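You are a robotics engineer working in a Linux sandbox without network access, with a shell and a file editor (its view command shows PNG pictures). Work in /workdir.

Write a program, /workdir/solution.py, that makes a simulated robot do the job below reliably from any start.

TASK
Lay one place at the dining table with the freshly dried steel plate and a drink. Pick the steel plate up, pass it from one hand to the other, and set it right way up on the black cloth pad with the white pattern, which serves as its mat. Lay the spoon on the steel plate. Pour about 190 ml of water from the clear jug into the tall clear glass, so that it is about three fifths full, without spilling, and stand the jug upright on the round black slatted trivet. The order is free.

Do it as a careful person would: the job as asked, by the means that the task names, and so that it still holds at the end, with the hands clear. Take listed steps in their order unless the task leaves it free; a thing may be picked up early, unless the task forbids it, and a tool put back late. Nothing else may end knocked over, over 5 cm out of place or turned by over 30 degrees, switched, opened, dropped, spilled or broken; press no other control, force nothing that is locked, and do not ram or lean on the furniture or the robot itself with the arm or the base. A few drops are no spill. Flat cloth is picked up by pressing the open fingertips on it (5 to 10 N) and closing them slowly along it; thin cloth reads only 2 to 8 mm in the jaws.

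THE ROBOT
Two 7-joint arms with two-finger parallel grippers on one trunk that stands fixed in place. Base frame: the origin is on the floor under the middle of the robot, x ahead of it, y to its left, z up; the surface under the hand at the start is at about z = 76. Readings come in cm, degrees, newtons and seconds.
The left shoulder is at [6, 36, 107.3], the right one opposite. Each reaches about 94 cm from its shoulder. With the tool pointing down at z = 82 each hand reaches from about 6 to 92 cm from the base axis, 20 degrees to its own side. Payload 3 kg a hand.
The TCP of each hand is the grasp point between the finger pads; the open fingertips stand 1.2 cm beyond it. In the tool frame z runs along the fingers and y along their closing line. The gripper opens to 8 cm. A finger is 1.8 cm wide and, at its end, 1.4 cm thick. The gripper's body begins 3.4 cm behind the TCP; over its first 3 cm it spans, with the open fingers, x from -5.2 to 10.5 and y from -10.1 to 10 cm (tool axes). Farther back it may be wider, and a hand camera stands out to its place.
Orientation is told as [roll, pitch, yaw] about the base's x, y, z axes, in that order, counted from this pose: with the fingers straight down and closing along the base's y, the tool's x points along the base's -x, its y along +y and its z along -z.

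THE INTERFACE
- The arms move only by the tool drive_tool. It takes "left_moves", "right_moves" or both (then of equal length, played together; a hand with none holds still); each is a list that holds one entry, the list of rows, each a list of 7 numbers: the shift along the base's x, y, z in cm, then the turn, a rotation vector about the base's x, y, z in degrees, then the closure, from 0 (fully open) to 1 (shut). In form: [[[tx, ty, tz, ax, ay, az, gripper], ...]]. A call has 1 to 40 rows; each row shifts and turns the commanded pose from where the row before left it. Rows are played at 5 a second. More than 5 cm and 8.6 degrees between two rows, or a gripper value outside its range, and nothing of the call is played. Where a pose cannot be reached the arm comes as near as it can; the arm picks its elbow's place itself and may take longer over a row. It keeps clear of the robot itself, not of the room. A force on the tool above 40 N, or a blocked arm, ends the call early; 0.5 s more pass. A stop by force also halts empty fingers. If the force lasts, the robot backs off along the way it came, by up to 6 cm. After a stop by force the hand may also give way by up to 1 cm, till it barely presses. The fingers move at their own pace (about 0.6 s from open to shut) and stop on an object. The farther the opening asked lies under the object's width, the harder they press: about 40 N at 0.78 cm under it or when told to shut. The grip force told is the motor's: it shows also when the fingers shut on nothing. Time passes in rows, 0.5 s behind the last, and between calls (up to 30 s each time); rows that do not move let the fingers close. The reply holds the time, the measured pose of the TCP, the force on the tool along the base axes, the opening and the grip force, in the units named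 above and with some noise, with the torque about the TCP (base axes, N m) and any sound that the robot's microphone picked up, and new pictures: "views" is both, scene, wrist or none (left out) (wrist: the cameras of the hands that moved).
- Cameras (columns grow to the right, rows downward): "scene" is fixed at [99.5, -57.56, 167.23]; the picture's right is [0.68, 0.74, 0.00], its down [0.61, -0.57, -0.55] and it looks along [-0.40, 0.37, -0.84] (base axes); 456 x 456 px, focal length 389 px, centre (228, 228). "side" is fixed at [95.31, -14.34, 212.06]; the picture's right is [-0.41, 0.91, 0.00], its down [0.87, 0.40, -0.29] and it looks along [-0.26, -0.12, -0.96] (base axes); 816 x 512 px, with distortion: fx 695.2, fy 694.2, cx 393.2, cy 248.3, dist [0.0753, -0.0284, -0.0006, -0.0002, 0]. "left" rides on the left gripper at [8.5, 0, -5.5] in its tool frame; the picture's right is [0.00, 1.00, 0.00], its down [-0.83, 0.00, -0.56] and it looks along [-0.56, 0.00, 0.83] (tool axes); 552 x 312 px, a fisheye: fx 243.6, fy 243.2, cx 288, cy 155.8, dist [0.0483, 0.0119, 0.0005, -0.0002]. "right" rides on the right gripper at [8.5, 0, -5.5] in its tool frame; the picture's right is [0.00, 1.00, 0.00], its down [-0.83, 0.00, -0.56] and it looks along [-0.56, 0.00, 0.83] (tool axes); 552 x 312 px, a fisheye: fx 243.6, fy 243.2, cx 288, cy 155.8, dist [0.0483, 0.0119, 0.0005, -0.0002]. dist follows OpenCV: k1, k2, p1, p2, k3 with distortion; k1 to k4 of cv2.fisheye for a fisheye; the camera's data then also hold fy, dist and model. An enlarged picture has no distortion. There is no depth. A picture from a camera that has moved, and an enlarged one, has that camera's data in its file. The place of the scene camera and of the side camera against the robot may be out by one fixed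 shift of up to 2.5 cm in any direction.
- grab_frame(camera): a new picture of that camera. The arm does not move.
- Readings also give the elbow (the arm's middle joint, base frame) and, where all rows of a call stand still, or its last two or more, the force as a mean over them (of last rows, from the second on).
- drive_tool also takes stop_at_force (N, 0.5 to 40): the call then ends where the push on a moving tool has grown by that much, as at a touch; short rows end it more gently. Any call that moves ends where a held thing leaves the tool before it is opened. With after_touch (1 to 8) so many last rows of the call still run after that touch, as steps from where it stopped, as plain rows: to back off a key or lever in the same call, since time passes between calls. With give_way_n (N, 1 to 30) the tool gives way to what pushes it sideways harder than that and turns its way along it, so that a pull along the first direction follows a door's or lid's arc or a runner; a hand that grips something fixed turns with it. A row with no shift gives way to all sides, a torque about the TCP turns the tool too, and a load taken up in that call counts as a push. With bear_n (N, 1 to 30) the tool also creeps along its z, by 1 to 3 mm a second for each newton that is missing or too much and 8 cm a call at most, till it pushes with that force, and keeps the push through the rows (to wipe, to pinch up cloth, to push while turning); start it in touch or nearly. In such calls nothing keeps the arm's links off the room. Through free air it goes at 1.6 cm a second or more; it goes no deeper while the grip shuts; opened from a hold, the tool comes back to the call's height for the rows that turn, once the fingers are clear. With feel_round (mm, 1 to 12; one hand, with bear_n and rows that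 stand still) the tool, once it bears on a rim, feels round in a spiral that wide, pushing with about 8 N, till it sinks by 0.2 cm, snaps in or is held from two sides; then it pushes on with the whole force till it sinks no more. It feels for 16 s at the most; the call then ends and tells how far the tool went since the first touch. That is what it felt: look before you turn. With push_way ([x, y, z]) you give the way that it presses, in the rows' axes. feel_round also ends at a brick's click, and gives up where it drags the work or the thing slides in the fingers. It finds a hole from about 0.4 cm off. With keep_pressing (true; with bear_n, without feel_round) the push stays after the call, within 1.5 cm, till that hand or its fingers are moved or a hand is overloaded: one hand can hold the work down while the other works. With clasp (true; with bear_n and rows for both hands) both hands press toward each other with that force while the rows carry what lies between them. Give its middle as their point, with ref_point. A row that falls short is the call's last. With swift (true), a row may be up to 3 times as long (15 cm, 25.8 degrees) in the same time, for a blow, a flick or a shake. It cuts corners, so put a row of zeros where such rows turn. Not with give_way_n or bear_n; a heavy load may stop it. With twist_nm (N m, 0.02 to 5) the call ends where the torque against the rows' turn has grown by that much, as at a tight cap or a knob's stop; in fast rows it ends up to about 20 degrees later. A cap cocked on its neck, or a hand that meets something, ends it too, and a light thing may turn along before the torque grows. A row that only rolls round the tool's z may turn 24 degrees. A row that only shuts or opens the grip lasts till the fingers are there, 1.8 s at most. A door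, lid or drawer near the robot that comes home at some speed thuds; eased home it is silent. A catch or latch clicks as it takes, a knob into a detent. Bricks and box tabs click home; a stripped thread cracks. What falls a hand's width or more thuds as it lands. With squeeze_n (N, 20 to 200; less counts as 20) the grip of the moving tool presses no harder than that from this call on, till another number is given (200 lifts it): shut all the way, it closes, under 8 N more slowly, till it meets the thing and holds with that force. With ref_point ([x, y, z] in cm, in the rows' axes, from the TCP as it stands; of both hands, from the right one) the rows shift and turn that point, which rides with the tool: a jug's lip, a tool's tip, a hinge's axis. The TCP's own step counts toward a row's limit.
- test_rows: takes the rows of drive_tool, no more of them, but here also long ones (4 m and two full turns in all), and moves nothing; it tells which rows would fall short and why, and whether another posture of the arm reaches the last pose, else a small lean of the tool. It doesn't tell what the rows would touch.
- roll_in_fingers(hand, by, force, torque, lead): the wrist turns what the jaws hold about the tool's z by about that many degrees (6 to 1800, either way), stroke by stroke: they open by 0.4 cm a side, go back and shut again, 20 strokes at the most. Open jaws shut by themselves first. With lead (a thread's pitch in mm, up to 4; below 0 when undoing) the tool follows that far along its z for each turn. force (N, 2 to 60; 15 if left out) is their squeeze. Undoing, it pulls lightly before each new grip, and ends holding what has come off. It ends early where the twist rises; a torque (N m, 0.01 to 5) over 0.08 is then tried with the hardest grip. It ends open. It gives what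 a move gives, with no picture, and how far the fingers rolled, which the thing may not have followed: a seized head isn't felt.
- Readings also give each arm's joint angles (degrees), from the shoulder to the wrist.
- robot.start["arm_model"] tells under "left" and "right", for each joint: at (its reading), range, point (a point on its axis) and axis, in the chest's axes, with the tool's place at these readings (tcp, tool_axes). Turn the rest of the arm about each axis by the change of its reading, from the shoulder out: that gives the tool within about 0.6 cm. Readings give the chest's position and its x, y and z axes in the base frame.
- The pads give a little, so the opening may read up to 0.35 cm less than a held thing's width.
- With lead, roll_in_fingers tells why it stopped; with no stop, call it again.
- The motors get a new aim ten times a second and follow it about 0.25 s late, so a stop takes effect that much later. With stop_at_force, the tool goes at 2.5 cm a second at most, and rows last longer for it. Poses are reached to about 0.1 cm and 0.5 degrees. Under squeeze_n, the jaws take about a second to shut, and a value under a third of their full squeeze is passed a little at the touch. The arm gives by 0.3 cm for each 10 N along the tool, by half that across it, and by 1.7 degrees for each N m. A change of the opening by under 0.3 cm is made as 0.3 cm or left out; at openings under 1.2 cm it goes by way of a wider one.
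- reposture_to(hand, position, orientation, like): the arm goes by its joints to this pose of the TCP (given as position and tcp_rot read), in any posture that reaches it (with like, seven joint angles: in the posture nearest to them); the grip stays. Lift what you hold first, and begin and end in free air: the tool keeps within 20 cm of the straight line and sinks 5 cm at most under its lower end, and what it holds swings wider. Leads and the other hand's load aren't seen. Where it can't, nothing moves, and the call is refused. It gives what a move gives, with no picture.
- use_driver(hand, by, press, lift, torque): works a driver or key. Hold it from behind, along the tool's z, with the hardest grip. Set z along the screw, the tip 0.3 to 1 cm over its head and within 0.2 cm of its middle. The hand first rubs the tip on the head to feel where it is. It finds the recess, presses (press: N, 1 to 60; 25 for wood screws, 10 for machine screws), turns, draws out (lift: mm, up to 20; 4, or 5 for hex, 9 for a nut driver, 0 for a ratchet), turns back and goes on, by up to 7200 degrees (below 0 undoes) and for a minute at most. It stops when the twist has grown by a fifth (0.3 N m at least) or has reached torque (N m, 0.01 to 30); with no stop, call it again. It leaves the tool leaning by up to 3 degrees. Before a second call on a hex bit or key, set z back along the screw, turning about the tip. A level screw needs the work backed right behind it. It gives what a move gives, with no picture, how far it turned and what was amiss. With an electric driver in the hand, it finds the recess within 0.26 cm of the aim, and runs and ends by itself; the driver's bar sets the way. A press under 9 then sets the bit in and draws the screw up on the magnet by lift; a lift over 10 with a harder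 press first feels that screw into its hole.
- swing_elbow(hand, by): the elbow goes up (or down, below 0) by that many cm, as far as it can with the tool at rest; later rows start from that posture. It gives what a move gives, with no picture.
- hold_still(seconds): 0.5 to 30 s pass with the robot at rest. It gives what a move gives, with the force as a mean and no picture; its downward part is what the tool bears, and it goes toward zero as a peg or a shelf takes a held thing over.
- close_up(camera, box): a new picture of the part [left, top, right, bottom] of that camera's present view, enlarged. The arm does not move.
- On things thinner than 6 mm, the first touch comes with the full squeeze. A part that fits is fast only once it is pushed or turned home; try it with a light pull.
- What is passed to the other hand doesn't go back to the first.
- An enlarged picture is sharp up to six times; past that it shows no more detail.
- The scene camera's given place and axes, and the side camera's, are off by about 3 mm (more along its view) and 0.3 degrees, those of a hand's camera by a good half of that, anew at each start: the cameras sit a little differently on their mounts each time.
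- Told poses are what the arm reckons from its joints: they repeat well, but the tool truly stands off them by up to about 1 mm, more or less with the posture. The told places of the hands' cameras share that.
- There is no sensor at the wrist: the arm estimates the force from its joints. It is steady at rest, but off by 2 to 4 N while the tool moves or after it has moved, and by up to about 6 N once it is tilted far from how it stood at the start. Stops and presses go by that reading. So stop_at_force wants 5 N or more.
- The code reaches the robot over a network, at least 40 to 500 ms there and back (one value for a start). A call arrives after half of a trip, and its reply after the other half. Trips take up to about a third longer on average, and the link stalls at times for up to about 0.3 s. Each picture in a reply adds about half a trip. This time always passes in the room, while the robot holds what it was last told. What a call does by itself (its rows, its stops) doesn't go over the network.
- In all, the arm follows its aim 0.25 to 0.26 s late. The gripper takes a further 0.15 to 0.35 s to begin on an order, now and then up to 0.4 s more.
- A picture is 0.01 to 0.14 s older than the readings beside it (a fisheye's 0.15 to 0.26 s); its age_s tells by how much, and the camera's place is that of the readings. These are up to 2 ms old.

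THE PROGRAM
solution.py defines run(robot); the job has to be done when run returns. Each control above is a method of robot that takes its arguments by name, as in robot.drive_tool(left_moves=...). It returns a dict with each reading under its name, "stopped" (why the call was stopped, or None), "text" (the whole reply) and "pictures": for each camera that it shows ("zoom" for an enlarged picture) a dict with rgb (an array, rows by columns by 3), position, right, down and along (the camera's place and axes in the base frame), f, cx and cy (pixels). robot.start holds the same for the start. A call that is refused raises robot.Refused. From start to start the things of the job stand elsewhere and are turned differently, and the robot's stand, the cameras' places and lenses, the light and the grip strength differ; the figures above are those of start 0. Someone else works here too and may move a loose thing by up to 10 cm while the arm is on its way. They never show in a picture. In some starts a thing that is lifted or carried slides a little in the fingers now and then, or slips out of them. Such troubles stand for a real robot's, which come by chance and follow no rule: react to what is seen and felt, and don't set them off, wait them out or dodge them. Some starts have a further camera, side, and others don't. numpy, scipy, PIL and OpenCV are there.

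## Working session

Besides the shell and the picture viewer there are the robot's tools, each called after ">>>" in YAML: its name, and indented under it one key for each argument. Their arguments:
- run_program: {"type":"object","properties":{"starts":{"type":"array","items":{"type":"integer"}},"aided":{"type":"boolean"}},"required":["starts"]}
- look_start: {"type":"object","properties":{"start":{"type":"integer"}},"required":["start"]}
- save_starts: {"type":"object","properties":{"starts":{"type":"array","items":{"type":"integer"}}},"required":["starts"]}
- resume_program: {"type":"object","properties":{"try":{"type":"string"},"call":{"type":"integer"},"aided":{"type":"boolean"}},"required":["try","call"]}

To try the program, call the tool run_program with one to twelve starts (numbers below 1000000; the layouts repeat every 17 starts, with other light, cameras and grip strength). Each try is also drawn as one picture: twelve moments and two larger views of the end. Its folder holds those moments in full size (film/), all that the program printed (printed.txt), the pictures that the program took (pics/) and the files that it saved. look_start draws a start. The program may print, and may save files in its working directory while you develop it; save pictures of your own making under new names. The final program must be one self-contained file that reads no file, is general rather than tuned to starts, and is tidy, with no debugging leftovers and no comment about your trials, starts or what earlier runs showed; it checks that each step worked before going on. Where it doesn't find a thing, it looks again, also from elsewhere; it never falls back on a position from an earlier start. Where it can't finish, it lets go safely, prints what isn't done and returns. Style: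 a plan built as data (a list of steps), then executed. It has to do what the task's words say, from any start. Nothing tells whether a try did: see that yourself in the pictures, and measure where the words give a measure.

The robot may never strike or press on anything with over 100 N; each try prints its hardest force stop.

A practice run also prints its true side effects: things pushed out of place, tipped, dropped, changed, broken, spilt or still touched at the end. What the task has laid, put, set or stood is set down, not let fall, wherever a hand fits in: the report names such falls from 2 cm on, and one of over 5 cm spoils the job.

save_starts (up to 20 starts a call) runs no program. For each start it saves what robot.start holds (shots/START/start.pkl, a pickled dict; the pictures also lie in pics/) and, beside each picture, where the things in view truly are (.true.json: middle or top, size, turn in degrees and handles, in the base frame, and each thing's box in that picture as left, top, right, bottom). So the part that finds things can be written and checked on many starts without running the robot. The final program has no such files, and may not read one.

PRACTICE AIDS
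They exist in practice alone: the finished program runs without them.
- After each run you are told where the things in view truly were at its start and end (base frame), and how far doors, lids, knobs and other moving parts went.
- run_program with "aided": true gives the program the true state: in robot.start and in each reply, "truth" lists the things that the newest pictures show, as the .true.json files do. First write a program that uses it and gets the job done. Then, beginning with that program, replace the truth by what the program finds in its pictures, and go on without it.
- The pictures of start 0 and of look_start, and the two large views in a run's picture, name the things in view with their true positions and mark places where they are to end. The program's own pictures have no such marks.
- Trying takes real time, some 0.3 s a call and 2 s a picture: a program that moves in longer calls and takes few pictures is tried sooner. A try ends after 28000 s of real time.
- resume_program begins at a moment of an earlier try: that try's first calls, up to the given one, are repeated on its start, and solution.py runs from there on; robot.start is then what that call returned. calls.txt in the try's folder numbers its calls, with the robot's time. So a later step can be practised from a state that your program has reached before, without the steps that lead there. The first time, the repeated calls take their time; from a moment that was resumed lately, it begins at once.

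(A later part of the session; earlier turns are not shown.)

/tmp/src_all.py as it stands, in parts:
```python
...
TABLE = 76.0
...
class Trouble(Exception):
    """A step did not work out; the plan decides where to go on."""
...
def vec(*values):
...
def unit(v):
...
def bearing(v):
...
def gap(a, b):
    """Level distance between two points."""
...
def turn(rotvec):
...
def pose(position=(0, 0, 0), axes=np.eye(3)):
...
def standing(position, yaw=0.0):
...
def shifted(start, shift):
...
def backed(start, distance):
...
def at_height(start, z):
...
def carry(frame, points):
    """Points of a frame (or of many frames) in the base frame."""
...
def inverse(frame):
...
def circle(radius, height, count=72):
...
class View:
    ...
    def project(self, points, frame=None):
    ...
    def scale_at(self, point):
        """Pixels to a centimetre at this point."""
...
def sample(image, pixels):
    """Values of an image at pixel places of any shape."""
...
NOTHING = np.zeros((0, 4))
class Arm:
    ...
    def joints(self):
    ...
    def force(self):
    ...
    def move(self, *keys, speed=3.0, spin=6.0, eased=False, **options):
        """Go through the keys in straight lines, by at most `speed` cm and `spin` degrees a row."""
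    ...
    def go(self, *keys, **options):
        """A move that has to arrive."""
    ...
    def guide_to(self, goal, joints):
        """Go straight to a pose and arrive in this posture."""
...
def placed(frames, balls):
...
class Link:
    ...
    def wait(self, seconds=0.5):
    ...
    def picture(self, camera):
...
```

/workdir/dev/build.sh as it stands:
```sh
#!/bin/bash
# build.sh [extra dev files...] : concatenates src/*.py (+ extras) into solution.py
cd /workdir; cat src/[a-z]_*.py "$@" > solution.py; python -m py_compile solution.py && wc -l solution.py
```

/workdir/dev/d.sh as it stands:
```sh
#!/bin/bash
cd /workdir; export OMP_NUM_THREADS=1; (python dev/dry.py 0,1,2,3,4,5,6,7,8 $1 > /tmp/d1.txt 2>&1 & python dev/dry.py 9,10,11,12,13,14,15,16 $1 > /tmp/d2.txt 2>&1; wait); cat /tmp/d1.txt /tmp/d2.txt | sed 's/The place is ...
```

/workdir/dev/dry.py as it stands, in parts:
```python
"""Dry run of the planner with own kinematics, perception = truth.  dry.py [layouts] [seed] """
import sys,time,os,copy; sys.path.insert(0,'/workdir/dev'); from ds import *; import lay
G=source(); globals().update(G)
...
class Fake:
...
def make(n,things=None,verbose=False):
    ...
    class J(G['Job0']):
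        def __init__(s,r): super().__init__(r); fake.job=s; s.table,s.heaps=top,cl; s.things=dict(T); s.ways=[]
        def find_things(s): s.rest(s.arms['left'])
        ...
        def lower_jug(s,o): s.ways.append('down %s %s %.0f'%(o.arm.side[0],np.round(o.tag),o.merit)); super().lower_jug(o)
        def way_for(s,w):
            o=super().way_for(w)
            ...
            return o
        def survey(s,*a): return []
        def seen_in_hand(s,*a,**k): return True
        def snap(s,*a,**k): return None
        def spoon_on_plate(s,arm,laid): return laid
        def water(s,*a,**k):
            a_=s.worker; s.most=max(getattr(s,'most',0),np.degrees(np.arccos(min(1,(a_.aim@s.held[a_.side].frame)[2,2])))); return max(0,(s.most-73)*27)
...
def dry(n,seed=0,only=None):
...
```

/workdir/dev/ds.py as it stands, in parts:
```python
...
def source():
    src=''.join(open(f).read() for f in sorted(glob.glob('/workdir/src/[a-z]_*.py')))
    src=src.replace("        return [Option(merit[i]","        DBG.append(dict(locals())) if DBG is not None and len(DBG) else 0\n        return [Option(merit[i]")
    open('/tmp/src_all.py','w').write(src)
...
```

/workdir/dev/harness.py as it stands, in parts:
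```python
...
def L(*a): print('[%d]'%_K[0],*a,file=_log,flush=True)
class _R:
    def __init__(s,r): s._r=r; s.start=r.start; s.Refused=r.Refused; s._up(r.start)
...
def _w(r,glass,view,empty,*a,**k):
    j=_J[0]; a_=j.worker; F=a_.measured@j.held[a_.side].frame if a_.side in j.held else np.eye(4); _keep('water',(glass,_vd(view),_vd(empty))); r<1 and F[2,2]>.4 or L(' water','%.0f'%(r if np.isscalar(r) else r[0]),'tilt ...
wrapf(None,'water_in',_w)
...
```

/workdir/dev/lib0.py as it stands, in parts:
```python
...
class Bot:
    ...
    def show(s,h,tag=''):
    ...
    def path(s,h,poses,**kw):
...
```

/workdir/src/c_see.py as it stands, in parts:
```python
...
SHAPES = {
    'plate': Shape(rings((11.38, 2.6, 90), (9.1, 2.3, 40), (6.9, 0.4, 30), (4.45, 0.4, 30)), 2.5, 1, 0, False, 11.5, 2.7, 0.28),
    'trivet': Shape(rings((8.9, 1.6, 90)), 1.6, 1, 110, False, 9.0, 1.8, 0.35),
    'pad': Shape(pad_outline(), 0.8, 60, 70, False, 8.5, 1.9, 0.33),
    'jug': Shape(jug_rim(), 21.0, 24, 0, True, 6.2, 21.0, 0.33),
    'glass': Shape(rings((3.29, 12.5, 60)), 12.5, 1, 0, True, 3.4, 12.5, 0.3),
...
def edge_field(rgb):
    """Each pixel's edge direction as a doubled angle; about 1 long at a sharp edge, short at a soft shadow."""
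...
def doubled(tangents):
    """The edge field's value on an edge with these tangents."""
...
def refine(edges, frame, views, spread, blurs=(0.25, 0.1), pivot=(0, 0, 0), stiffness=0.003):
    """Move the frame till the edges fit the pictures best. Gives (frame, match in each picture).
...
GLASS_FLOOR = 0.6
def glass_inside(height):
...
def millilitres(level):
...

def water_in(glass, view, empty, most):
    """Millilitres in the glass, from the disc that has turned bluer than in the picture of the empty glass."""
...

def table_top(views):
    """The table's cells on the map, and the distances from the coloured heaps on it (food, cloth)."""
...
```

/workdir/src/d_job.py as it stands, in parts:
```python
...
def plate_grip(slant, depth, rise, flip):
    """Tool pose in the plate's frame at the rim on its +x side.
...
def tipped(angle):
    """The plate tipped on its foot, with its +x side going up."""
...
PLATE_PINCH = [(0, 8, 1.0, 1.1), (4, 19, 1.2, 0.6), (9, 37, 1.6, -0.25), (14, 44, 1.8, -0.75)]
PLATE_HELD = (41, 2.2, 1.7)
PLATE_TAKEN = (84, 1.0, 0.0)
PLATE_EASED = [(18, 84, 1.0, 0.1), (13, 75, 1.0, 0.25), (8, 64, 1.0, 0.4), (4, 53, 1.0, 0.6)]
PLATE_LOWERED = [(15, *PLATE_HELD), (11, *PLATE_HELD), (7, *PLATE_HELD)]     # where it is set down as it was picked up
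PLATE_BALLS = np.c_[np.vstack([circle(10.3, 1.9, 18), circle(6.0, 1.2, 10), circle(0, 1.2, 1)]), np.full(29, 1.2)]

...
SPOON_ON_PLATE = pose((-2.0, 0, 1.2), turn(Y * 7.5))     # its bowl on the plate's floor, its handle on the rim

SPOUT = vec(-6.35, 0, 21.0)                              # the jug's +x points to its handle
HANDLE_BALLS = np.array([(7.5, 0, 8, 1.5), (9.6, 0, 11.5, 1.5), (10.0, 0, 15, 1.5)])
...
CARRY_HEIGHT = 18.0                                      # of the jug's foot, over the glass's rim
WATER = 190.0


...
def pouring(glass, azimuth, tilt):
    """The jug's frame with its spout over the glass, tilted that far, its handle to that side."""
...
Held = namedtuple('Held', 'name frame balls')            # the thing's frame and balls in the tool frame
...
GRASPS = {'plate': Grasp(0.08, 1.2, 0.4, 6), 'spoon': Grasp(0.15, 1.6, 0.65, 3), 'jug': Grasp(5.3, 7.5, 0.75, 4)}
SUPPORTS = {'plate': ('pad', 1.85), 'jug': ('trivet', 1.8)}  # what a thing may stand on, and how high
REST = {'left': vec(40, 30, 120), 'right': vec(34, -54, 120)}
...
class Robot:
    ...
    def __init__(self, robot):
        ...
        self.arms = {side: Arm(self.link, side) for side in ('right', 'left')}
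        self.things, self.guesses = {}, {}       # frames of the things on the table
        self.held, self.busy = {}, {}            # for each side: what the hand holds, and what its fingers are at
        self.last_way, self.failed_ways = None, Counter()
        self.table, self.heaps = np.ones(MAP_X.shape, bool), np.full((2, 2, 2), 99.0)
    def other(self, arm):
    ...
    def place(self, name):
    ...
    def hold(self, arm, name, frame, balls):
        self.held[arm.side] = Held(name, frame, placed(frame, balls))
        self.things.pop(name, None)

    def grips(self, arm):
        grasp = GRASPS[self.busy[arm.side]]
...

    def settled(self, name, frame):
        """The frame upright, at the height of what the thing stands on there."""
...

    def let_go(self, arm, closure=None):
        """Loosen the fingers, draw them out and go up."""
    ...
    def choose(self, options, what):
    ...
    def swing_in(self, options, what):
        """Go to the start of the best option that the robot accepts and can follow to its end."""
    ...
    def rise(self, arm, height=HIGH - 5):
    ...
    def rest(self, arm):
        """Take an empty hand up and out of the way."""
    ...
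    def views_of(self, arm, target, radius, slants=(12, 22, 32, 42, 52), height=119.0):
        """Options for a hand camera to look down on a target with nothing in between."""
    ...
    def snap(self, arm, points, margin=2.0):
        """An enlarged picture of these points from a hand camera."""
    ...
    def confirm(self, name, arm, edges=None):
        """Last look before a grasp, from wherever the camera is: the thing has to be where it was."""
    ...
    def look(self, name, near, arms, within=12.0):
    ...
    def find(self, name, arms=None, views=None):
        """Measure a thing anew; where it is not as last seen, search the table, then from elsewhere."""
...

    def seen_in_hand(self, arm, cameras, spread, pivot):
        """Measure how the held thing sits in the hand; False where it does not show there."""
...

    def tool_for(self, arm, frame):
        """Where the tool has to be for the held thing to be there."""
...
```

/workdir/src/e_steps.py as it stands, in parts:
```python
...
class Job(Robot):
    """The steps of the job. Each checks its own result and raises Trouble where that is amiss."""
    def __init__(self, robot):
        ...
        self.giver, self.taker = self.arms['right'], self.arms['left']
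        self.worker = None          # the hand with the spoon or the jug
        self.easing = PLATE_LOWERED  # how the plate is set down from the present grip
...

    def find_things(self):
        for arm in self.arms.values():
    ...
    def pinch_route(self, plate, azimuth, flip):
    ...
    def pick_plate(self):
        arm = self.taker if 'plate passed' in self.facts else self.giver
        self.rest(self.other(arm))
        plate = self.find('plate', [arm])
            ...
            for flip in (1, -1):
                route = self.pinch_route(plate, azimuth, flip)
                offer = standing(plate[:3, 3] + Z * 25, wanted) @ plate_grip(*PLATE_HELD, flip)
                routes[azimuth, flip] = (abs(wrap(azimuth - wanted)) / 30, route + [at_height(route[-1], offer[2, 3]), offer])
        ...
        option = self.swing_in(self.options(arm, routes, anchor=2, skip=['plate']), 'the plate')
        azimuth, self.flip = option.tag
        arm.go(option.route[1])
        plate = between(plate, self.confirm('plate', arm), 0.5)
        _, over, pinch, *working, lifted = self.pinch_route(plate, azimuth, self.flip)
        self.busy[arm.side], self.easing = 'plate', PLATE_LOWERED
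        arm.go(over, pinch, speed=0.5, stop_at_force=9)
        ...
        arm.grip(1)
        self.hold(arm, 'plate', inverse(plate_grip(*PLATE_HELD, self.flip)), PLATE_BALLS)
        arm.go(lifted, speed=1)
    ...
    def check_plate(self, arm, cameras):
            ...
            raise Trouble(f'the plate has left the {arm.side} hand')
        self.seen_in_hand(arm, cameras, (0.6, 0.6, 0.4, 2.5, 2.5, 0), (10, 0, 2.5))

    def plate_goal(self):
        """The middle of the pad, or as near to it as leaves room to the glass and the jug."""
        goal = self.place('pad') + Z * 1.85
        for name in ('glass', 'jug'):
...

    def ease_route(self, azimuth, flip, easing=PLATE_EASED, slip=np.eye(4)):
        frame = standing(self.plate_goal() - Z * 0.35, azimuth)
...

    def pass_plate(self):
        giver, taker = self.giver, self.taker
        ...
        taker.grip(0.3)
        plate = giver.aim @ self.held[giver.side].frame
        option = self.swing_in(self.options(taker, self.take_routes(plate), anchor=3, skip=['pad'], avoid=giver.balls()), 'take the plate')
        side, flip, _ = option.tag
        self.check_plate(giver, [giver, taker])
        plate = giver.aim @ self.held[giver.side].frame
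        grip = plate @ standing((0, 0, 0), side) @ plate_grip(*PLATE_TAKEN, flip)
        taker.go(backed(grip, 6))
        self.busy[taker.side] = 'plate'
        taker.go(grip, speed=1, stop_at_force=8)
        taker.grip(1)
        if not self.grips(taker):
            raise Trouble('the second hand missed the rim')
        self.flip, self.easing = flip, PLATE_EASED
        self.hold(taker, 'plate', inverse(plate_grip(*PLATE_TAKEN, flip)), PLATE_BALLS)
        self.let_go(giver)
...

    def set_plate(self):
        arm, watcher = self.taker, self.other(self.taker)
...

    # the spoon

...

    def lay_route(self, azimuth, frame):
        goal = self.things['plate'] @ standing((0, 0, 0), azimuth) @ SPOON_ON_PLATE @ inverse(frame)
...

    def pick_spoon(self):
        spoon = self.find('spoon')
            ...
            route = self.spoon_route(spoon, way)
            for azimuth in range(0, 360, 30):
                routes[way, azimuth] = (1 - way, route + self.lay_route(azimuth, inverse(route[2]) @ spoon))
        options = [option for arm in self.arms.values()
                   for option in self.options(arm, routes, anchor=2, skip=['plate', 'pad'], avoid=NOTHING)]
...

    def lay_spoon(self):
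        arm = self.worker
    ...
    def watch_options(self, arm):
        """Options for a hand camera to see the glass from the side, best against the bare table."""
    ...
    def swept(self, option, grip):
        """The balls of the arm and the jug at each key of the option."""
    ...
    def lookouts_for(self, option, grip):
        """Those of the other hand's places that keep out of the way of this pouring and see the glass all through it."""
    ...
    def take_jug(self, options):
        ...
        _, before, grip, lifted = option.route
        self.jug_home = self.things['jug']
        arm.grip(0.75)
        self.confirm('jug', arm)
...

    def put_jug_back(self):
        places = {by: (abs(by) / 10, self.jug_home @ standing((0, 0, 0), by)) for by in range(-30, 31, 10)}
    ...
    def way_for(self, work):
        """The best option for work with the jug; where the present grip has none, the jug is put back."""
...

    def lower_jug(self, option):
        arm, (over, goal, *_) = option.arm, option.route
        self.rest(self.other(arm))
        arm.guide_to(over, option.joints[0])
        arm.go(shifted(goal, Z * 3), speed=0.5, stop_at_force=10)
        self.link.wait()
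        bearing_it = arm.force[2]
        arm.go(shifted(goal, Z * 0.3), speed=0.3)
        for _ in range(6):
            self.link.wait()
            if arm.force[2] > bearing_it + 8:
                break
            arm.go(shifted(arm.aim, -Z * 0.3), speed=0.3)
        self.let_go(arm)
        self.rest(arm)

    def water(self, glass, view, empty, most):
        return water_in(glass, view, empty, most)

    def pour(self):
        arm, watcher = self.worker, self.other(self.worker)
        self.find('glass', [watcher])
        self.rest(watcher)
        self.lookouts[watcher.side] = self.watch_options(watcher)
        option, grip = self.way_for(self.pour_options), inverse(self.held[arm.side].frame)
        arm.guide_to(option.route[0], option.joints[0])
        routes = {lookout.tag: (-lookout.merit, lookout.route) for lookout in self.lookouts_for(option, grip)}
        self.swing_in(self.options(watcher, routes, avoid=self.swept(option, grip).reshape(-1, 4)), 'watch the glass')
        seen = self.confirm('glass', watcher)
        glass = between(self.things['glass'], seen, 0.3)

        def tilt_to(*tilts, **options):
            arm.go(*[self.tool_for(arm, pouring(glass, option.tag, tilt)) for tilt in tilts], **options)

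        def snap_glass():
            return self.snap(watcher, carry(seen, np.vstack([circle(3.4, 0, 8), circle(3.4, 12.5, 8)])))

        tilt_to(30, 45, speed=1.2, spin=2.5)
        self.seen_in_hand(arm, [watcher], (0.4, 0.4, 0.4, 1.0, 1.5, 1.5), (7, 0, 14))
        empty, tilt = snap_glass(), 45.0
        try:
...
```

```bash
cd /workdir && cp -r src src_bak1 && python - <<'EOF'
import re
def sub(f,a,b,n=1):
    s=open(f).read(); assert s.count(a)>=1,(f,a); assert n==0 or s.count(a)==n,(f,a,s.count(a)); open(f,'w').write(s.replace(a,b))
def between(f,a,b,new):
    s=open(f).read(); i=s.index(a); j=s.index(b,i) if b else len(s); open(f,'w').write(s[:i]+new+s[j:])
c='src/c_see.py'
between(c,'def water_in(','def table_top','''def water_in(glass, view, empty, least, most):
    """Millilitres in the glass, or None: its surface is a new edge round what has changed since it was empty."""
    def logarithm(picture):
        return np.log(cv2.GaussianBlur(picture.rgb.astype(np.float32), (0, 0), 1.2) + 15)

    change = logarithm(view) - logarithm(empty)
    change -= np.median(change, (0, 1))
    levels = np.arange(GLASS_FLOOR, 12.2, 0.04)
    levels = levels[(millilitres(levels) >= least) & (millilitres(levels) <= most)][:, None, None]
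    scale = view.scale_at(glass[:3, 3] + Z * 6)
    rim = view.project(carry(glass, circle(1.0, 0.0, 60) * glass_inside(levels) + Z * levels))
    tangents = unit(np.roll(rim, -1, 1) - np.roll(rim, 1, 1))
    outward = scale * tangents[..., ::-1] * vec(1, -1)
    outward *= np.sign((outward * (rim - rim.mean(1, keepdims=True))).sum(-1, keepdims=True))

    def step(image, full):
        across = [sample(image, rim - reach * outward) - sample(image, rim + reach * outward) for reach in (0.1, 0.2, 0.35)]
        return np.clip(np.mean(across, 0) / full, -1, 1).mean(1)

    new_edges = cv2.GaussianBlur(edge_field(view.rgb) - edge_field(empty.rgb), (0, 0), 0.07 * scale)
    score = (step(change[..., 1:].mean(2) - change[..., 0], 0.08) + step(np.abs(change.mean(2)), 0.15)
             + 2 * (sample(new_edges, rim) * doubled(tangents)).sum(-1).mean(1)) / 3
    return millilitres(float(levels[score.argmax(), 0, 0])) if score.max() > 0.2 else None


''')
d='src/d_job.py'
sub(d,"PLATE_HELD = (41, 2.2, 1.7)","PLATE_HELD = (46, 2.5, 1.55)")
sub(d,"PLATE_EASED = [(18, 84, 1.0, 0.1),","PLATE_EASED = [(18, 110, 1.0, 0.1),")
between(d,"PLATE_LOWERED =","PLATE_BALLS","")
sub(d,"SUPPORTS = {'plate': ('pad', 1.85), 'jug': ('trivet', 1.8)}  # what a thing may stand on, and how high",
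"Support = namedtuple('Support', 'name height within')    # what a thing is to end on, how high, and how near to its middle\nSUPPORTS = {'plate': Support('pad', 1.85, 4.0), 'spoon': Support('plate', 3.0, 6.0), 'jug': Support('trivet', 1.8, 3.0)}")
between(d,"    def settled(","    def let_go",'''    def lies_on_support(self, name, frame=None, beyond=0.0):
        support, frame = SUPPORTS.get(name), self.things.get(name) if frame is None else frame
        return (support is not None and frame is not None and support.name in self.things
                and gap(frame[:3, 3], self.place(support.name)) < support.within + beyond)

    def settled(self, name, frame):
        """The frame upright, at the height of what the thing stands on there."""
        height = SUPPORTS[name].height if self.lies_on_support(name, frame, 2.5) else 0
        return standing((*frame[:2, 3], TABLE + height), bearing(frame[:3, 1]) - 90)

''')
sub(d,"""        self.held[arm.side] = Held(name, frame, placed(frame, balls))
        self.things.pop(name, None)
""","""        self.held[arm.side] = Held(name, frame, placed(frame, balls))
        if name in self.things:
            self.homes[name] = self.things.pop(name)
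""")
sub(d,"        self.things, self.guesses = {}, {}       # frames of the things on the table\n","        self.things, self.guesses = {}, {}       # frames of the things on the table\n        self.homes = {}                          # where the held things were taken from\n")
between(d,"    def seen_in_hand(","    def tool_for",'''    def find_if_in_view(self, name, arm):
        """The same with the one free hand, if that can get a view of the thing."""
        if self.views_of(arm, self.place(name) + Z * SHAPES[name].level, SHAPES[name].size):
            self.find(name, [arm])

    def seen_in_hand(self, arm, cameras, spread, pivot, droops=(0,)):
        """Measure how the held thing sits in the hand, where it may have drooped about the pivot; False where it does not show."""
        held = self.held[arm.side]
        shape = SHAPES[held.name]
        starts = [held.frame @ pose(pivot) @ pose(axes=turn(-Y * droop)) @ pose(-np.array(pivot)) for droop in droops]
        views = [self.snap(camera, carry(arm.aim @ starts, shape.edges[:, 0]).reshape(-1, 3)) for camera in cameras]
        frame, matches = max((refine(shape.edges, arm.measured @ start, views, spread, (0.6, 0.3, 0.12), pivot) for start in starts),
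                             key=lambda result: sum(result[1]))
        if max(matches) < 0.7 * shape.sure:
            return False
        frame = inverse(arm.measured) @ frame
        self.held[arm.side] = Held(held.name, frame, placed(frame @ inverse(held.frame), held.balls))
        return True

''')
e='src/e_steps.py'
between(e,"        self.worker = None ","    def find_things",'''        self.worker = None          # the hand that took the last thing
        self.lookouts = {}          # for each side: from where its camera can watch the glass
        self.poured, self.tilted = 0.0, 0.0      # the water in the glass, and how far the jug was tilted for it
        self.done = set()           # the plan's results that do not show in the things' places

    @property
    def facts(self):
        facts = self.done | ({f'{held.name} held' for held in self.held.values()} or {'hands free'})
        for name, earlier, fact in PLACINGS:
            if earlier in facts and self.lies_on_support(name):
                facts.add(fact)
        return facts

    def recover(self):
        """After trouble: a hand that has lost its hold lets go, the jug is held upright, and both hands go up."""
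        self.failed_ways[self.last_way] += 1
        self.link.wait()
        for side, arm in self.arms.items():
            arm.aim = arm.measured
            if side in self.busy and not (side in self.held and self.grips(arm)):
                self.let_go(arm)
            elif self.busy.get(side) == 'jug':
                jug = self.settled('jug', arm.aim @ self.held[side].frame)
                arm.move(self.tool_for(arm, at_height(jug, TABLE + CARRY_HEIGHT)), speed=1, spin=2)
        for arm in self.arms.values():
            self.rise(arm)

''')
sub(e,"        arm = self.taker if 'plate passed' in self.facts else self.giver\n","        arm = self.worker = self.taker if 'plate passed' in self.facts else self.giver\n")
sub(e,"        azimuth, self.flip = option.tag\n","        azimuth, flip = option.tag\n")
sub(e,"self.pinch_route(plate, azimuth, self.flip)\n        self.busy[arm.side], self.easing = 'plate', PLATE_LOWERED","self.pinch_route(plate, azimuth, flip)\n        self.busy[arm.side] = 'plate'")
sub(e,"inverse(plate_grip(*PLATE_HELD, self.flip))","inverse(plate_grip(*PLATE_HELD, flip))")
sub(e,"self.seen_in_hand(arm, cameras, (0.6, 0.6, 0.4, 2.5, 2.5, 0), (10, 0, 2.5))","self.seen_in_hand(arm, cameras, (0.5, 0.6, 0.25, 1.0, 2.5, 0), (9.5, 0, 1.2), range(-20, 31, 10))")
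sub(e,"goal = self.place('pad') + Z * 1.85","goal = self.place('pad') + Z * SUPPORTS['plate'].height")
between(e,"    def ease_route(","    def pass_plate",'''    def ease_route(self, middle, azimuth, grip):
        """The tool's way to set the plate down from this grip (its pose in the plate's frame)."""
        slant, flip = np.degrees(np.arccos(-grip[2, 2])), np.sign(grip[2, 1])
        tips, grips = zip(*[(tip, plate_grip(min(slant, most), depth, rise, flip)) for tip, most, depth, rise in PLATE_EASED])
        keys = [standing(middle - Z * 0.35, azimuth) @ tipped(tip) @ grip @ inverse(grips[0]) @ eased for tip, eased in zip(tips, grips)]
        return [shifted(keys[0], Z * 15), *keys, backed(keys[-1], 6), shifted(backed(keys[-1], 6), Z * 22)]

''')
sub(e,"""        plate = giver.aim @ self.held[giver.side].frame
        grip = plate @ standing((0, 0, 0), side) @ plate_grip(*PLATE_TAKEN, flip)
        taker.go(backed(grip, 6))
""","""        plate = giver.aim @ self.held[giver.side].frame
        grip = plate @ standing((0, 0, 0), side) @ plate_grip(*PLATE_TAKEN, flip)
        if np.linalg.norm(grip[:3, 3] - option.route[2][:3, 3]) > 3:
            raise Trouble('the plate has moved in the fingers')
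        taker.go(backed(grip, 6))
""")
sub(e,"        self.flip, self.easing = flip, PLATE_EASED\n","        self.worker = taker\n")
sub(e,"""                grip = plate @ standing((0, 0, 0), side) @ plate_grip(*PLATE_TAKEN, flip)
                for azimuth in (60, 90, 120):
                    routes[side, flip, azimuth] = (abs(side - 180) / 30, [shifted(backed(grip, 10), Z * 9), backed(grip, 6), grip,
                                                                         *self.ease_route(azimuth, flip)[:5]])
""","""                grip = plate @ standing((0, 0, 0), side) @ plate_grip(*PLATE_TAKEN, flip)
                for azimuth in (60, 90, 120):
                    down = self.ease_route(self.plate_goal(), azimuth, plate_grip(*PLATE_TAKEN, flip))[:5]
                    routes[side, flip, azimuth] = (abs(side - 180) / 30, [shifted(backed(grip, 10), Z * 9), backed(grip, 6), grip, *down])
""")
between(e,"    def set_plate(","    # the spoon",'''    def lower_plate(self, middle):
        arm = self.worker
        grip = inverse(self.held[arm.side].frame)
        routes = {azimuth: (0, [arm.aim, *self.ease_route(middle, azimuth, grip)]) for azimuth in range(0, 360, 15)}
        option = self.choose(self.options(arm, routes, 'there', skip=['pad'], load=NOTHING), 'set the plate down')
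        _, over, touch, *easing, _, _ = option.route
        arm.go(over, speed=2, spin=4, eased=True)
        arm.go(shifted(touch, Z * 3), speed=1.5)
        arm.move(touch, speed=0.5, stop_at_force=12)
        arm.grip(1, squeeze=20)
        for key in easing:
            arm.move(key, speed=0.4, spin=2)
        self.let_go(arm)
        self.things['plate'] = standing(middle)
        self.rest(arm)

    def set_plate(self):
        watcher = self.other(self.worker)
        self.find_if_in_view('pad', watcher)
        self.check_plate(self.worker, [watcher, self.worker])
        self.lower_plate(self.plate_goal())
        self.find('plate')

    def put_plate_back(self):
        self.rest(self.other(self.worker))
        self.lower_plate(self.homes['plate'][:3, 3])

''')
between(e,"    def lay_route(","    def pick_spoon",'''    def lay_route(self, place, frame):
        goal = place @ inverse(frame)
        return [shifted(goal, Z * 16), goal, shifted(goal, Z * 25)]

    def spoon_places(self, step):
        return {azimuth: standing(self.place('plate'), azimuth) @ SPOON_ON_PLATE for azimuth in range(0, 360, step)}

''')
sub(e,"""            for azimuth in range(0, 360, 30):
                routes[way, azimuth] = (1 - way, route + self.lay_route(azimuth, inverse(route[2]) @ spoon))
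""","""            for azimuth, place in self.spoon_places(30).items():
                routes[way, azimuth] = (1 - way, route + self.lay_route(place, inverse(route[2]) @ spoon))
""")
between(e,"    def lay_spoon(","    # the jug",'''    def lower_spoon(self, places):
        arm, held = self.worker, self.held[self.worker.side]
        self.rest(self.other(arm))
        routes = {tag: (0, [arm.aim, *self.lay_route(place, held.frame)]) for tag, place in places.items()}
        _, over, goal, _ = self.choose(self.options(arm, routes, 'there', skip=['plate', 'pad']), 'lay the spoon').route
        arm.go(over, eased=True)
        arm.go(shifted(goal, Z * 2.5), speed=2)
        arm.move(shifted(goal, -Z * 0.8), speed=0.25, stop_at_force=6)
        laid = arm.aim @ held.frame
        self.let_go(arm)
        self.things['spoon'] = laid

    def lay_spoon(self):
        self.find_if_in_view('plate', self.other(self.worker))
        if not self.lies_on_support('plate'):
            raise Trouble('the plate is off the pad')
        self.lower_spoon(self.spoon_places(15))
        self.check_spoon(self.worker)

    def put_spoon_back(self):
        self.lower_spoon({0: self.homes['spoon']})

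    def check_spoon(self, arm):
        view = self.snap(arm, carry(self.things['spoon'], circle(10, 0, 12)))
        _, (match,) = refine(SHAPES['spoon'].edges, self.things['spoon'], [view], (0.6, 0.5, 0.2, 0, 1.5, 4), (0.5, 0.25, 0.1))
        if match < 0.2:
            self.find('spoon')

''')
sub(e,"        self.jug_home = self.things['jug']\n","")
between(e,"    def put_jug_back(","    def lower_jug",'''    def way_for(self, work, what, *places):
        """The best option for work with the jug as it is held."""
        return self.choose(work(self.worker, inverse(self.held[self.worker.side].frame), None, *places), what)

''')
between(e,"    def lower_jug(",None,'''    def lower_jug(self, option):
        arm, goal = option.arm, option.route[1]
        arm.go(shifted(goal, Z * 3), speed=0.5, stop_at_force=10)
        self.link.wait()
        bearing_it = arm.force[2]
        arm.go(shifted(goal, Z * 0.3), speed=0.3)
        for _ in range(6):
            self.link.wait()
            if arm.force[2] > bearing_it + 8:
                break
            arm.go(shifted(arm.aim, -Z * 0.3), speed=0.3)
        self.let_go(arm)
        self.rest(arm)

    def carry_jug(self, option):
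        self.rest(self.other(option.arm))
        option.arm.guide_to(option.route[0], option.joints[0])

    def pour(self):
        arm, watcher = self.worker, self.other(self.worker)
        self.find_if_in_view('glass', watcher)
        self.rest(watcher)
        self.lookouts[watcher.side] = self.watch_options(watcher)
        option, grip = self.way_for(self.pour_options, 'pour'), inverse(self.held[arm.side].frame)
        self.carry_jug(option)
        routes = {lookout.tag: (-lookout.merit, lookout.route) for lookout in self.lookouts_for(option, grip)}
        self.swing_in(self.options(watcher, routes, avoid=self.swept(option, grip).reshape(-1, 4)), 'watch the glass')
        seen = self.confirm('glass', watcher)
        glass = between(self.things['glass'], seen, 0.3)

        def tilt_to(*tilts, **options):
            arm.go(*[self.tool_for(arm, pouring(glass, option.tag, tilt)) for tilt in tilts], **options)

        def snap_glass():
            return self.snap(watcher, carry(seen, np.vstack([circle(3.4, 0, 8), circle(3.4, 12.5, 8)])))

        def read_water(more):
            """Where the level does not show once the water runs, it is reckoned from the tilt."""
            level = water_in(seen, snap_glass(), empty, self.poured - 30, self.poured + 1.5 * FLOW * more + 40)
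            self.poured = level if level is not None else self.poured + FLOW * more * (self.poured >= 10)

        tilt_to(30, 45, speed=1.2, spin=2.5)
        if not self.seen_in_hand(arm, [watcher], (0.4, 0.4, 0.4, 1.0, 1.5, 1.5), (7, 0, 14)):
            raise Trouble('the jug has moved in the fingers')
        self.confirm('glass', watcher)
        empty, tilt = snap_glass(), 45.0
        try:
            while self.poured < WATER - 6 and tilt < 92:
                running = self.poured >= 10 and tilt > self.tilted - 2.5
                tilt += np.clip((WATER - self.poured) / (1.5 * FLOW), 0.25, 2.0) if running else 2.5
                tilt_to(tilt, speed=0.4, spin=0.4)
                if tilt > self.tilted:
                    self.link.wait(2.5 if running else 1.0)
                    read_water(min(tilt - self.tilted, 2.5))
                    self.tilted = tilt
        finally:
            tilt_to(*[back for back in (72, 65, 55, 45) if back <= tilt], speed=1.5, spin=3)
            read_water(0)
            tilt_to(30, 0, speed=1.5, spin=3)
        self.rest(watcher)
        if self.poured < WATER - 20:
            raise Trouble(f'there are only {self.poured:.0f} ml in the glass')

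    def stand_jug(self):
        watcher = self.other(self.worker)
        self.find_if_in_view('trivet', watcher)
        option = self.way_for(self.trivet_options, 'the trivet')
        self.carry_jug(option)
        self.check_still_there('trivet', watcher)
        self.rest(watcher)
        self.lower_jug(option)
        self.find('jug')

    def put_jug_back(self):
        places = {by: (abs(by) / 10, self.homes['jug'] @ standing((0, 0, 0), by)) for by in range(-30, 31, 10)}
        option = self.way_for(self.standing_options, 'put the jug back', places)
        self.carry_jug(option)
        self.lower_jug(option)

    def inspect(self):
        self.find('plate')
        _, arm = self.look('plate', self.things['plate'], list(self.arms.values()))
        self.check_spoon(arm)


# ------------------------------------------------------------------ the plan

# (thing, what comes before, what holds once it is seen on its support)
PLACINGS = [('plate', 'plate passed', 'plate on its mat'), ('spoon', 'plate on its mat', 'spoon on the plate'),
            ('jug', 'glass filled', 'jug on the trivet')]
GOALS = ['plate passed', 'plate on its mat', 'spoon on the plate', 'glass filled', 'jug on the trivet']

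# The first step is done that has tries left and all that it needs, and whose aim does not hold yet.
# Its tries are counted anew after a step that gives what it needs.
Step = namedtuple('Step', 'action needs gives aim tries')
PLAN = [
    Step(Job.find_things, [], 'things found', 'things found', 3),
    Step(Job.pick_plate, ['things found', 'hands free'], 'plate held', 'plate on its mat', 6),
    Step(Job.pass_plate, ['plate held'], 'plate passed', 'plate passed', 4),
    Step(Job.set_plate, ['plate held', 'plate passed'], None, 'plate on its mat', 3),
    Step(Job.put_plate_back, ['plate held'], None, 'hands free', 2),
    Step(Job.pick_spoon, ['plate on its mat', 'hands free'], 'spoon held', 'spoon on the plate', 6),
    Step(Job.lay_spoon, ['plate on its mat', 'spoon held'], None, 'spoon on the plate', 3),
    Step(Job.put_spoon_back, ['spoon held'], None, 'hands free', 2),
    Step(Job.pick_jug, ['things found', 'hands free'], 'jug held', 'jug on the trivet', 6),
    Step(Job.pour, ['jug held'], 'glass filled', 'glass filled', 3),
    Step(Job.stand_jug, ['jug held', 'glass filled'], None, 'jug on the trivet', 3),
    Step(Job.put_jug_back, ['jug held'], None, 'hands free', 2),
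    Step(Job.inspect, GOALS, 'inspected', 'inspected', 1),
]


def run(robot):
    job, tried = Job(robot), Counter()
    while True:
        facts = job.facts
        due = [step for step in PLAN if facts.issuperset(step.needs) and step.aim not in facts and tried[step.action] < step.tries]
        if not due:
            break
        step = due[0]
        tried[step.action] += 1
        for later in PLAN:
            if step.gives in later.needs:
                tried[later.action] = 0
        try:
            step.action(job)
            if step.gives == step.aim:
                job.done.add(step.aim)
        except (Trouble, robot.Refused) as trouble:
            print(f'{step.action.__name__}: {trouble}')
            job.recover()
    missing = [goal for goal in GOALS + ['hands free'] if goal not in facts]
    print('Not done: ' + ', '.join(missing) if missing else f'The place is laid, with {job.poured:.0f} ml in the glass.')
''')
sub(d,"WATER = 190.0\n","WATER = 190.0                                            # ml\nFLOW = 30.0                                              # ml that leave the jug for each further degree\n")
sub(d,"    def seen_in_hand(",'''    def check_still_there(self, name, arm):
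        """A last look at a support, if the free hand can get one; what is held over it may hide it."""
        options = self.views_of(arm, self.place(name) + Z * SHAPES[name].level, SHAPES[name].size)
        frame = self.look(name, self.things[name], [arm])[0] if options else None
        if frame is not None and gap(frame[:3, 3], self.place(name)) > 1.5:
            self.things[name] = frame
            raise Trouble(f'the {name} has been moved')

    def seen_in_hand(''')
EOF
grep -n "def pick_jug" -A16 src/e_steps.py
```

```text
350:    def pick_jug(self):
351-        for name in ('glass', 'trivet', 'jug'):
352-            self.find(name)
353-        for arm in self.arms.values():
354-            self.rest(arm)
355-        self.lookouts = {side: self.watch_options(arm) for side, arm in self.arms.items()}
356-        turns = self.turn_options()
357-        options = self.grip_options({**{option.tag: 3 + (12 - option.merit) / 2 for option in sorted(turns, key=merit_of)}, 0: 0})
358-        by = max(options, key=merit_of).tag[0] if options else 0
359-        if by:
360-            self.turn_jug([option for option in turns if option.tag == by])
361-            options = self.grip_options({0: 0})
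362-        self.take_jug([option for option in options if option.tag[0] == 0])
363-
364-    def turn_jug(self, options):
365-        option = self.swing_in(options, 'turn the jug')
366-        arm, (_, pinch, *arc, up) = option.arm, option.route
```

```bash
cd /workdir && cat > dev/ed.py <<'EOF'
def sub(f,a,b,n=1):
    s=open(f).read(); assert s.count(a)>=1,(f,a); assert n==0 or s.count(a)==n,(f,a,s.count(a)); open(f,'w').write(s.replace(a,b))
def between(f,a,b,new):
    s=open(f).read(); i=s.index(a); j=s.index(b,i) if b else len(s); open(f,'w').write(s[:i]+new+s[j:])
a,b,c,d,e=['/workdir/src/'+x+'.py' for x in 'a_base b_arm c_see d_job e_steps'.split()]
EOF
python - <<'EOF'
import sys; sys.path.insert(0,'/workdir/dev'); from ed import *
sub(e,"""        self.find('plate')
        _, arm = self.look('plate', self.things['plate'], list(self.arms.values()))
        self.check_spoon(arm)
""","""        plate, arm = self.look('plate', self.things['plate'], list(self.arms.values()), 1.5)
        self.check_spoon(arm)
        if plate is None:
            self.find('plate')
""")
sub(e,"self.poured + FLOW * more * (self.poured >= 10)","self.poured + FLOW * more * (self.poured >= 30)")
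f='/workdir/dev/dry.py'
between(f,"        def way_for(s,w):","        def survey","""        def way_for(s,w,*a):
            o=super().way_for(w,*a)
            if w.__name__[0]=='p': s.ways.append('pour %s %.0f'%(o.tag,o.merit))
            return o
        def find_if_in_view(s,name,arm):
            if not s.views_of(arm, s.place(name) + Z * SHAPES[name].level, SHAPES[name].size): s.ways.append('NOVIEW '+name)
            super().find_if_in_view(name,arm)
        def check_still_there(s,name,arm):
            o=s.views_of(arm, s.place(name) + Z * SHAPES[name].level, SHAPES[name].size); s.ways.append('hover %s'%(('%s %.0f'%(o[0].tag,o[0].merit)) if o else 'NOVIEW'))
            super().check_still_there(name,arm)
""")
sub(f,"        def spoon_on_plate(s,arm,laid): return laid\n","        def check_spoon(s,arm): pass\n")
sub(f,"def __init__(s,r): super().__init__(r); fake.job=s;","def __init__(s,r): super().__init__(r); fake.job=s; G['water_in']=s.water;")
f='/workdir/dev/harness.py'
sub(f,"r<1 and F[2,2]>.4 or L(' water','%.0f'%(r if np.isscalar(r) else r[0]),","(r or 0)<7 and F[2,2]>.35 and j.poured<7 or L(' water',r and round(r),")
EOF
dev/build.sh dev/harness.py; time dev/d.sh
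```

```text
1671 solution.py
 0  ok
      plate:r (260, 1) 12/25 | plate:l (180, -1, 90) 11/7 | spoon:r (1, 180) 11/25 | jug:r -45 10/3 | handle:r (0, 1, 24) 79/1 | pour 230 14 | glass:l (300, 60, 36, -60) 25/52 | hover (-35, 42) 5 | down r 225 11 8s
 1  ok
      plate:r (260, 1) 12/14 | plate:l (180, -1, 90) 11/7 | spoon:l (-1, 210) 9/12 | jug:r -45 10/4 | handle:r (0, 1, 24) 80/1 | pour 240 14 | glass:l (280, 60, 36, -60) 25/83 | hover (-35, 42) 5 | down r 225 10 9s
 2  ok
      plate:r (260, 1) 12/17 | plate:l (180, -1, 90) 11/5 | spoon:r (1, 0) 11/25 | jug:r 120 7/2 | handle:r (0, 1, 24) 77/2 | pour 250 13 | glass:l (320, 60, 36, -60) 25/60 | hover (-35, 42) 5 | down r 215 11 8s
 3  ok
      plate:r (260, 1) 11/11 | plate:l (180, -1, 90) 11/7 | spoon:r (1, 300) 11/21 | jug:r -120 9/2 | handle:r (0, -1, 24) 80/1 | pour 230 14 | glass:l (280, 60, 36, -60) 26/120 | hover (0, 42) 6 | down r 220 11 12s
 4  ok
      plate:r (300, 1) 10/12 | plate:l (180, -1, 60) 11/7 | spoon:r (1, 30) 12/11 | handle:r (0, -1, 24) 77/1 | pour 240 13 | glass:l (280, 60, 36, -60) 26/121 | hover (0, 42) 6 | down r 190 11 12s
 5  ok
      plate:r (260, 1) 12/17 | plate:l (180, -1, 90) 11/5 | spoon:r (1, 0) 11/15 | jug:r -120 9/2 | handle:r (0, -1, 24) 76/1 | pour 220 14 | glass:l (300, 60, 36, -60) 25/98 | hover (0, 42) 6 | down r [184 260] 6 9s
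 6  ok
      plate:r (260, 1) 12/13 | plate:l (180, -1, 90) 11/6 | spoon:r (1, 0) 9/19 | handle:r (0, -1, 24) 76/1 | pour 210 14 | glass:l (280, 60, 36, -60) 25/109 | hover (0, 42) 6 | down r 185 6 8s
 7  ok
      plate:r (260, 1) 12/19 | plate:l (180, -1, 90) 11/5 | spoon:r (1, 0) 11/15 | jug:r -90 9/2 | handle:r (0, 1, 24) 75/2 | pour 240 12 | glass:l (320, 60, 50, -60) 23/56 | hover (-35, 42) 5 | down r 215 11 8s
 8  ok
      plate:r (280, 1) 11/14 | plate:l (180, -1, 90) 11/6 | spoon:r (1, 0) 10/19 | jug:r -45 10/4 | handle:r (0, 1, 24) 77/1 | pour 210 14 | glass:l (280, 60, 36, -60) 25/42 | hover (-35, 52) 4 | down r 195 10 8s
 9  ok
      plate:r (260, 1) 12/22 | plate:l (180, -1, 90) 11/7 | spoon:r (1, 180) 11/25 | jug:r -120 8/2 | handle:r (0, -1, 24) 79/1 | pour 190 13 | glass:l (280, 60, 36, 60) 23/51 | hover (0, 42) 6 | down r 195 12 10s
10  ok
      plate:r (260, 1) 12/15 | plate:l (180, -1, 90) 11/7 | spoon:r (1, 180) 11/25 | handle:r (0, -1, 24) 80/1 | pour 240 14 | glass:l (280, 60, 36, -60) 25/127 | hover (0, 42) 6 | down r 175 11 10s
11  ok
      plate:r (280, 1) 11/10 | plate:l (180, -1, 90) 11/7 | spoon:r (1, 180) 12/26 | jug:r -45 10/3 | handle:r (0, 1, 24) 79/1 | pour 220 14 | glass:l (280, 60, 36, -60) 25/50 | hover (-35, 52) 4 | down r 205 11 9s
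12  ok
      plate:r (260, 1) 11/13 | plate:l (180, -1, 90) 11/7 | spoon:r (1, 0) 11/14 | jug:r -45 10/3 | handle:r (0, 1, 24) 79/1 | pour 210 14 | glass:l (280, 60, 36, -60) 25/44 | hover (-35, 42) 5 | down r 215 12 11s
13  ok
      plate:r (260, 1) 12/17 | plate:l (180, -1, 90) 11/5 | spoon:r (1, 0) 11/25 | jug:r -45 10/3 | handle:r (0, 1, 24) 75/1 | pour 230 14 | glass:l (300, 60, 36, -60) 25/80 | hover (0, 52) 5 | down r 235 11 11s
14  ok
      plate:r (260, 1) 12/20 | plate:l (180, -1, 90) 11/5 | spoon:r (1, 0) 11/15 | jug:r -90 9/2 | handle:r (0, -1, 24) 79/2 | pour 200 14 | glass:l (280, 60, 36, 0) 24/56 | hover (0, 42) 6 | down r 145 11 8s
15  ok
      plate:r (260, 1) 12/14 | plate:l (180, -1, 90) 11/6 | spoon:r (1, 300) 11/18 | jug:r -120 9/2 | handle:r (0, -1, 24) 77/1 | pour 220 14 | glass:l (280, 60, 36, -60) 25/108 | hover (0, 42) 6 | down r [216 260] 9 12s
16  ok
      plate:r (260, 1) 12/22 | plate:l (180, -1, 90) 11/5 | spoon:r (1, 0) 11/25 | jug:r -45 10/3 | handle:r (0, 1, 24) 75/1 | pour 240 12 | glass:l (320, 60, 36, -60) 23/51 | hover (-35, 42) 5 | down r 215 11 9s
real	1m21.729s
user	2m39.971s
sys	0m0.798s
```

>>> run_program:
  starts: [9,11,12,13,14,15,16]
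  aided: true

```text
start 9: the program ran to its end; ended at 1279 s after 878 calls; force stops 1, the hardest at 40 N; side effects: none; picture: runs/027_start9/film.png
truly, at the start (base frame, cm): steel plate middle [53.7, -43.5, 77.4], turned -167.0 degrees; pot holder middle [48.5, -17.9, 76.9]; spoon middle [70.0, -2.0, 76.8], turned -90.0 degrees; water jug middle [78.0, -52.4, 86.5], turned -90.0 degrees; tall glass middle [86.4, -31.1, 82.3], turned -60.0 degrees; trivet middle [79.0, -16.0, 76.9], turned -90.0 degrees
truly, at the end (base frame, cm): steel plate middle [48.6, -17.8, 79.2], turned -154.0 degrees; pot holder middle [48.5, -17.9, 76.9]; spoon middle [46.2, -17.5, 79.8], turned -1.0 degrees; water jug middle [77.1, -51.8, 86.5], turned -144.0 degrees; tall glass middle [86.4, -31.1, 82.3], turned -60.0 degrees; trivet middle [79.0, -16.0, 76.9], turned -90.0 degrees
pick_plate: the fingers missed the wall of the plate
pour: the glass was not found
pour: the glass was not found
pour: the glass was not found
pick_jug: the right hand was stopped: stopped in row 36 (right hand): the force on the tool changed by as much as was asked; the commanded pose now lies on the row's line, as far along as the tool got
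pick_jug: the right hand was stopped: stopped in row 4 (right hand): the force on the tool passed its limit at 40 N (the readings are from after the stop); the commanded pose is now the measured one
pour: the glass was not found
pour: the glass was not found
pour: the glass was not found
pour: the glass was not found
pour: the glass was not found
pour: the glass was not found
pour: the glass was not found
pour: the glass was not found
pour: the glass was not found
pour: the glass was not found
pour: the glass was not found
pour: the glass was not found
Not done: glass filled, jug on the trivet

start 11: the program ran to its end; ended at 542 s after 313 calls; force stops 0; side effects: none; picture: runs/027_start11/film.png
truly, at the start (base frame, cm): steel plate middle [46.4, -30.4, 77.4], turned -6.0 degrees; pot holder middle [43.5, -7.9, 76.9]; spoon middle [65.0, 8.0, 76.8], turned -90.0 degrees; water jug middle [73.0, -42.4, 86.5], turned -90.0 degrees; tall glass middle [65.2, -20.9, 82.3], turned 50.0 degrees; trivet middle [85.6, -8.0, 76.9], turned 12.0 degrees
truly, at the end (base frame, cm): steel plate middle [44.0, -7.7, 79.2], turned -57.0 degrees; pot holder middle [43.5, -7.9, 76.9]; spoon middle [41.9, -7.2, 79.8], turned 0.0 degrees; water jug middle [83.6, -8.9, 88.3], turned -155.0 degrees; tall glass middle [65.2, -20.9, 82.3], turned 51.0 degrees; trivet middle [85.6, -8.0, 76.9], turned 12.0 degrees
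The place is laid, with 185 ml in the glass.

start 12: the program ran to its end; ended at 523 s after 339 calls; force stops 0; side effects: none; picture: runs/027_start12/film.png
truly, at the start (base frame, cm): steel plate middle [46.0, -38.0, 77.4], turned -90.0 degrees; pot holder middle [43.5, -12.9, 76.9]; spoon middle [65.0, 3.0, 76.8], turned -90.0 degrees; water jug middle [73.0, -47.4, 86.5], turned -90.0 degrees; tall glass middle [66.5, -29.3, 82.3], turned -108.0 degrees; trivet middle [74.0, -11.0, 76.9], turned -90.0 degrees
truly, at the end (base frame, cm): steel plate middle [44.0, -12.7, 79.2], turned -142.0 degrees; pot holder middle [43.5, -12.9, 76.9]; spoon middle [42.0, -12.0, 79.8], turned 0.0 degrees; water jug middle [72.1, -12.1, 88.3], turned -145.0 degrees; tall glass middle [66.5, -29.3, 82.3], turned -108.0 degrees; trivet middle [74.0, -11.0, 76.9], turned -90.0 degrees
pick_plate: the right hand was stopped: stopped in row 19 (right hand): the force on the tool changed by as much as was asked; the commanded pose now lies on the row's line, as far along as the tool got
The place is laid, with 197 ml in the glass.

start 13: the program ran to its end; ended at 487 s after 317 calls; force stops 0; side effects: none; picture: runs/027_start13/film.png
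truly, at the start (base frame, cm): steel plate middle [51.0, -38.0, 77.4], turned -90.0 degrees; pot holder middle [48.5, -12.9, 76.9]; spoon middle [70.0, 3.0, 76.8], turned -90.0 degrees; water jug middle [78.0, -47.4, 86.5], turned -90.0 degrees; tall glass middle [67.7, -32.4, 82.3], turned 93.0 degrees; trivet middle [90.8, -14.3, 76.9], turned -18.0 degrees
truly, at the end (base frame, cm): steel plate middle [49.0, -12.7, 79.2], turned -124.0 degrees; pot holder middle [48.6, -12.9, 76.9]; spoon middle [46.9, -12.6, 79.8], turned 0.0 degrees; water jug middle [88.4, -14.3, 88.3], turned -179.0 degrees; tall glass middle [67.7, -32.4, 82.3], turned 93.0 degrees; trivet middle [90.8, -14.3, 76.9], turned -18.0 degrees
The place is laid, with 187 ml in the glass.

start 14: the program ran to its end; ended at 512 s after 345 calls; force stops 0; side effects: none; picture: runs/027_start14/film.png
truly, at the start (base frame, cm): steel plate middle [46.0, -43.0, 77.4], turned -90.0 degrees; pot holder middle [43.5, -17.9, 76.9]; spoon middle [65.0, -2.0, 76.8], turned -90.0 degrees; water jug middle [73.0, -52.4, 86.5], turned -90.0 degrees; tall glass middle [79.1, -35.7, 82.3], turned -74.0 degrees; trivet middle [90.1, -17.1, 76.9], turned -107.0 degrees
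truly, at the end (base frame, cm): steel plate middle [43.9, -17.9, 79.2], turned -94.0 degrees; pot holder middle [43.5, -17.9, 76.9]; spoon middle [41.7, -17.6, 79.8], turned -1.0 degrees; water jug middle [88.3, -15.4, 88.3], turned 141.0 degrees; tall glass middle [79.1, -35.7, 82.3], turned -74.0 degrees; trivet middle [90.1, -17.1, 76.9], turned -107.0 degrees
pour: the glass was not found
The place is laid, with 185 ml in the glass.

start 15: the program ran to its end; ended at 633 s after 342 calls; force stops 0; side effects: none; picture: runs/027_start15/film.png
truly, at the start (base frame, cm): steel plate middle [46.0, -48.0, 77.4], turned -90.0 degrees; pot holder middle [43.5, -22.9, 76.9]; spoon middle [65.0, -7.0, 76.8], turned -90.0 degrees; water jug middle [73.0, -57.4, 86.5], turned -90.0 degrees; tall glass middle [58.3, -29.0, 82.3], turned 153.0 degrees; trivet middle [74.0, -21.0, 76.9], turned -90.0 degrees
truly, at the end (base frame, cm): steel plate middle [43.6, -23.0, 79.2], turned -79.0 degrees; pot holder middle [43.5, -22.9, 76.9]; spoon middle [41.5, -23.8, 79.8], turned 14.0 degrees; water jug middle [71.8, -24.3, 88.3], turned -147.0 degrees; tall glass middle [58.3, -29.0, 82.3], turned 153.0 degrees; trivet middle [74.0, -21.0, 76.9], turned -90.0 degrees
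pick_spoon: the right hand was stopped: stopped in row 4 (right hand): the held thing left the tool; the commanded pose is now the measured one
The place is laid, with 189 ml in the glass.

start 16: the program ran to its end; ended at 504 s after 332 calls; force stops 0; side effects: none; picture: runs/027_start16/film.png
truly, at the start (base frame, cm): steel plate middle [54.4, -41.0, 77.4], turned 8.0 degrees; pot holder middle [48.5, -12.9, 76.9]; spoon middle [70.0, 3.0, 76.8], turned -90.0 degrees; water jug middle [78.0, -47.4, 86.5], turned -90.0 degrees; tall glass middle [93.8, -20.7, 82.3], turned -113.0 degrees; trivet middle [79.0, -11.0, 76.9], turned -90.0 degrees; lid middle [84.9, 2.4, 77.1], turned -44.0 degrees; toothpick tube middle [86.3, 3.9, 77.1], turned -44.0 degrees; bag of snacks middle [89.6, 15.4, 79.2]
truly, at the end (base frame, cm): steel plate middle [48.9, -13.0, 79.2], turned -38.0 degrees; pot holder middle [48.5, -12.9, 76.9]; spoon middle [46.6, -13.2, 79.8], turned 0.0 degrees; water jug middle [77.4, -12.3, 88.3], turned -145.0 degrees; tall glass middle [93.8, -20.7, 82.3], turned -113.0 degrees; trivet middle [79.0, -11.0, 76.9], turned -90.0 degrees
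pick_plate: the fingers missed the wall of the plate
The place is laid, with 185 ml in the glass.
```

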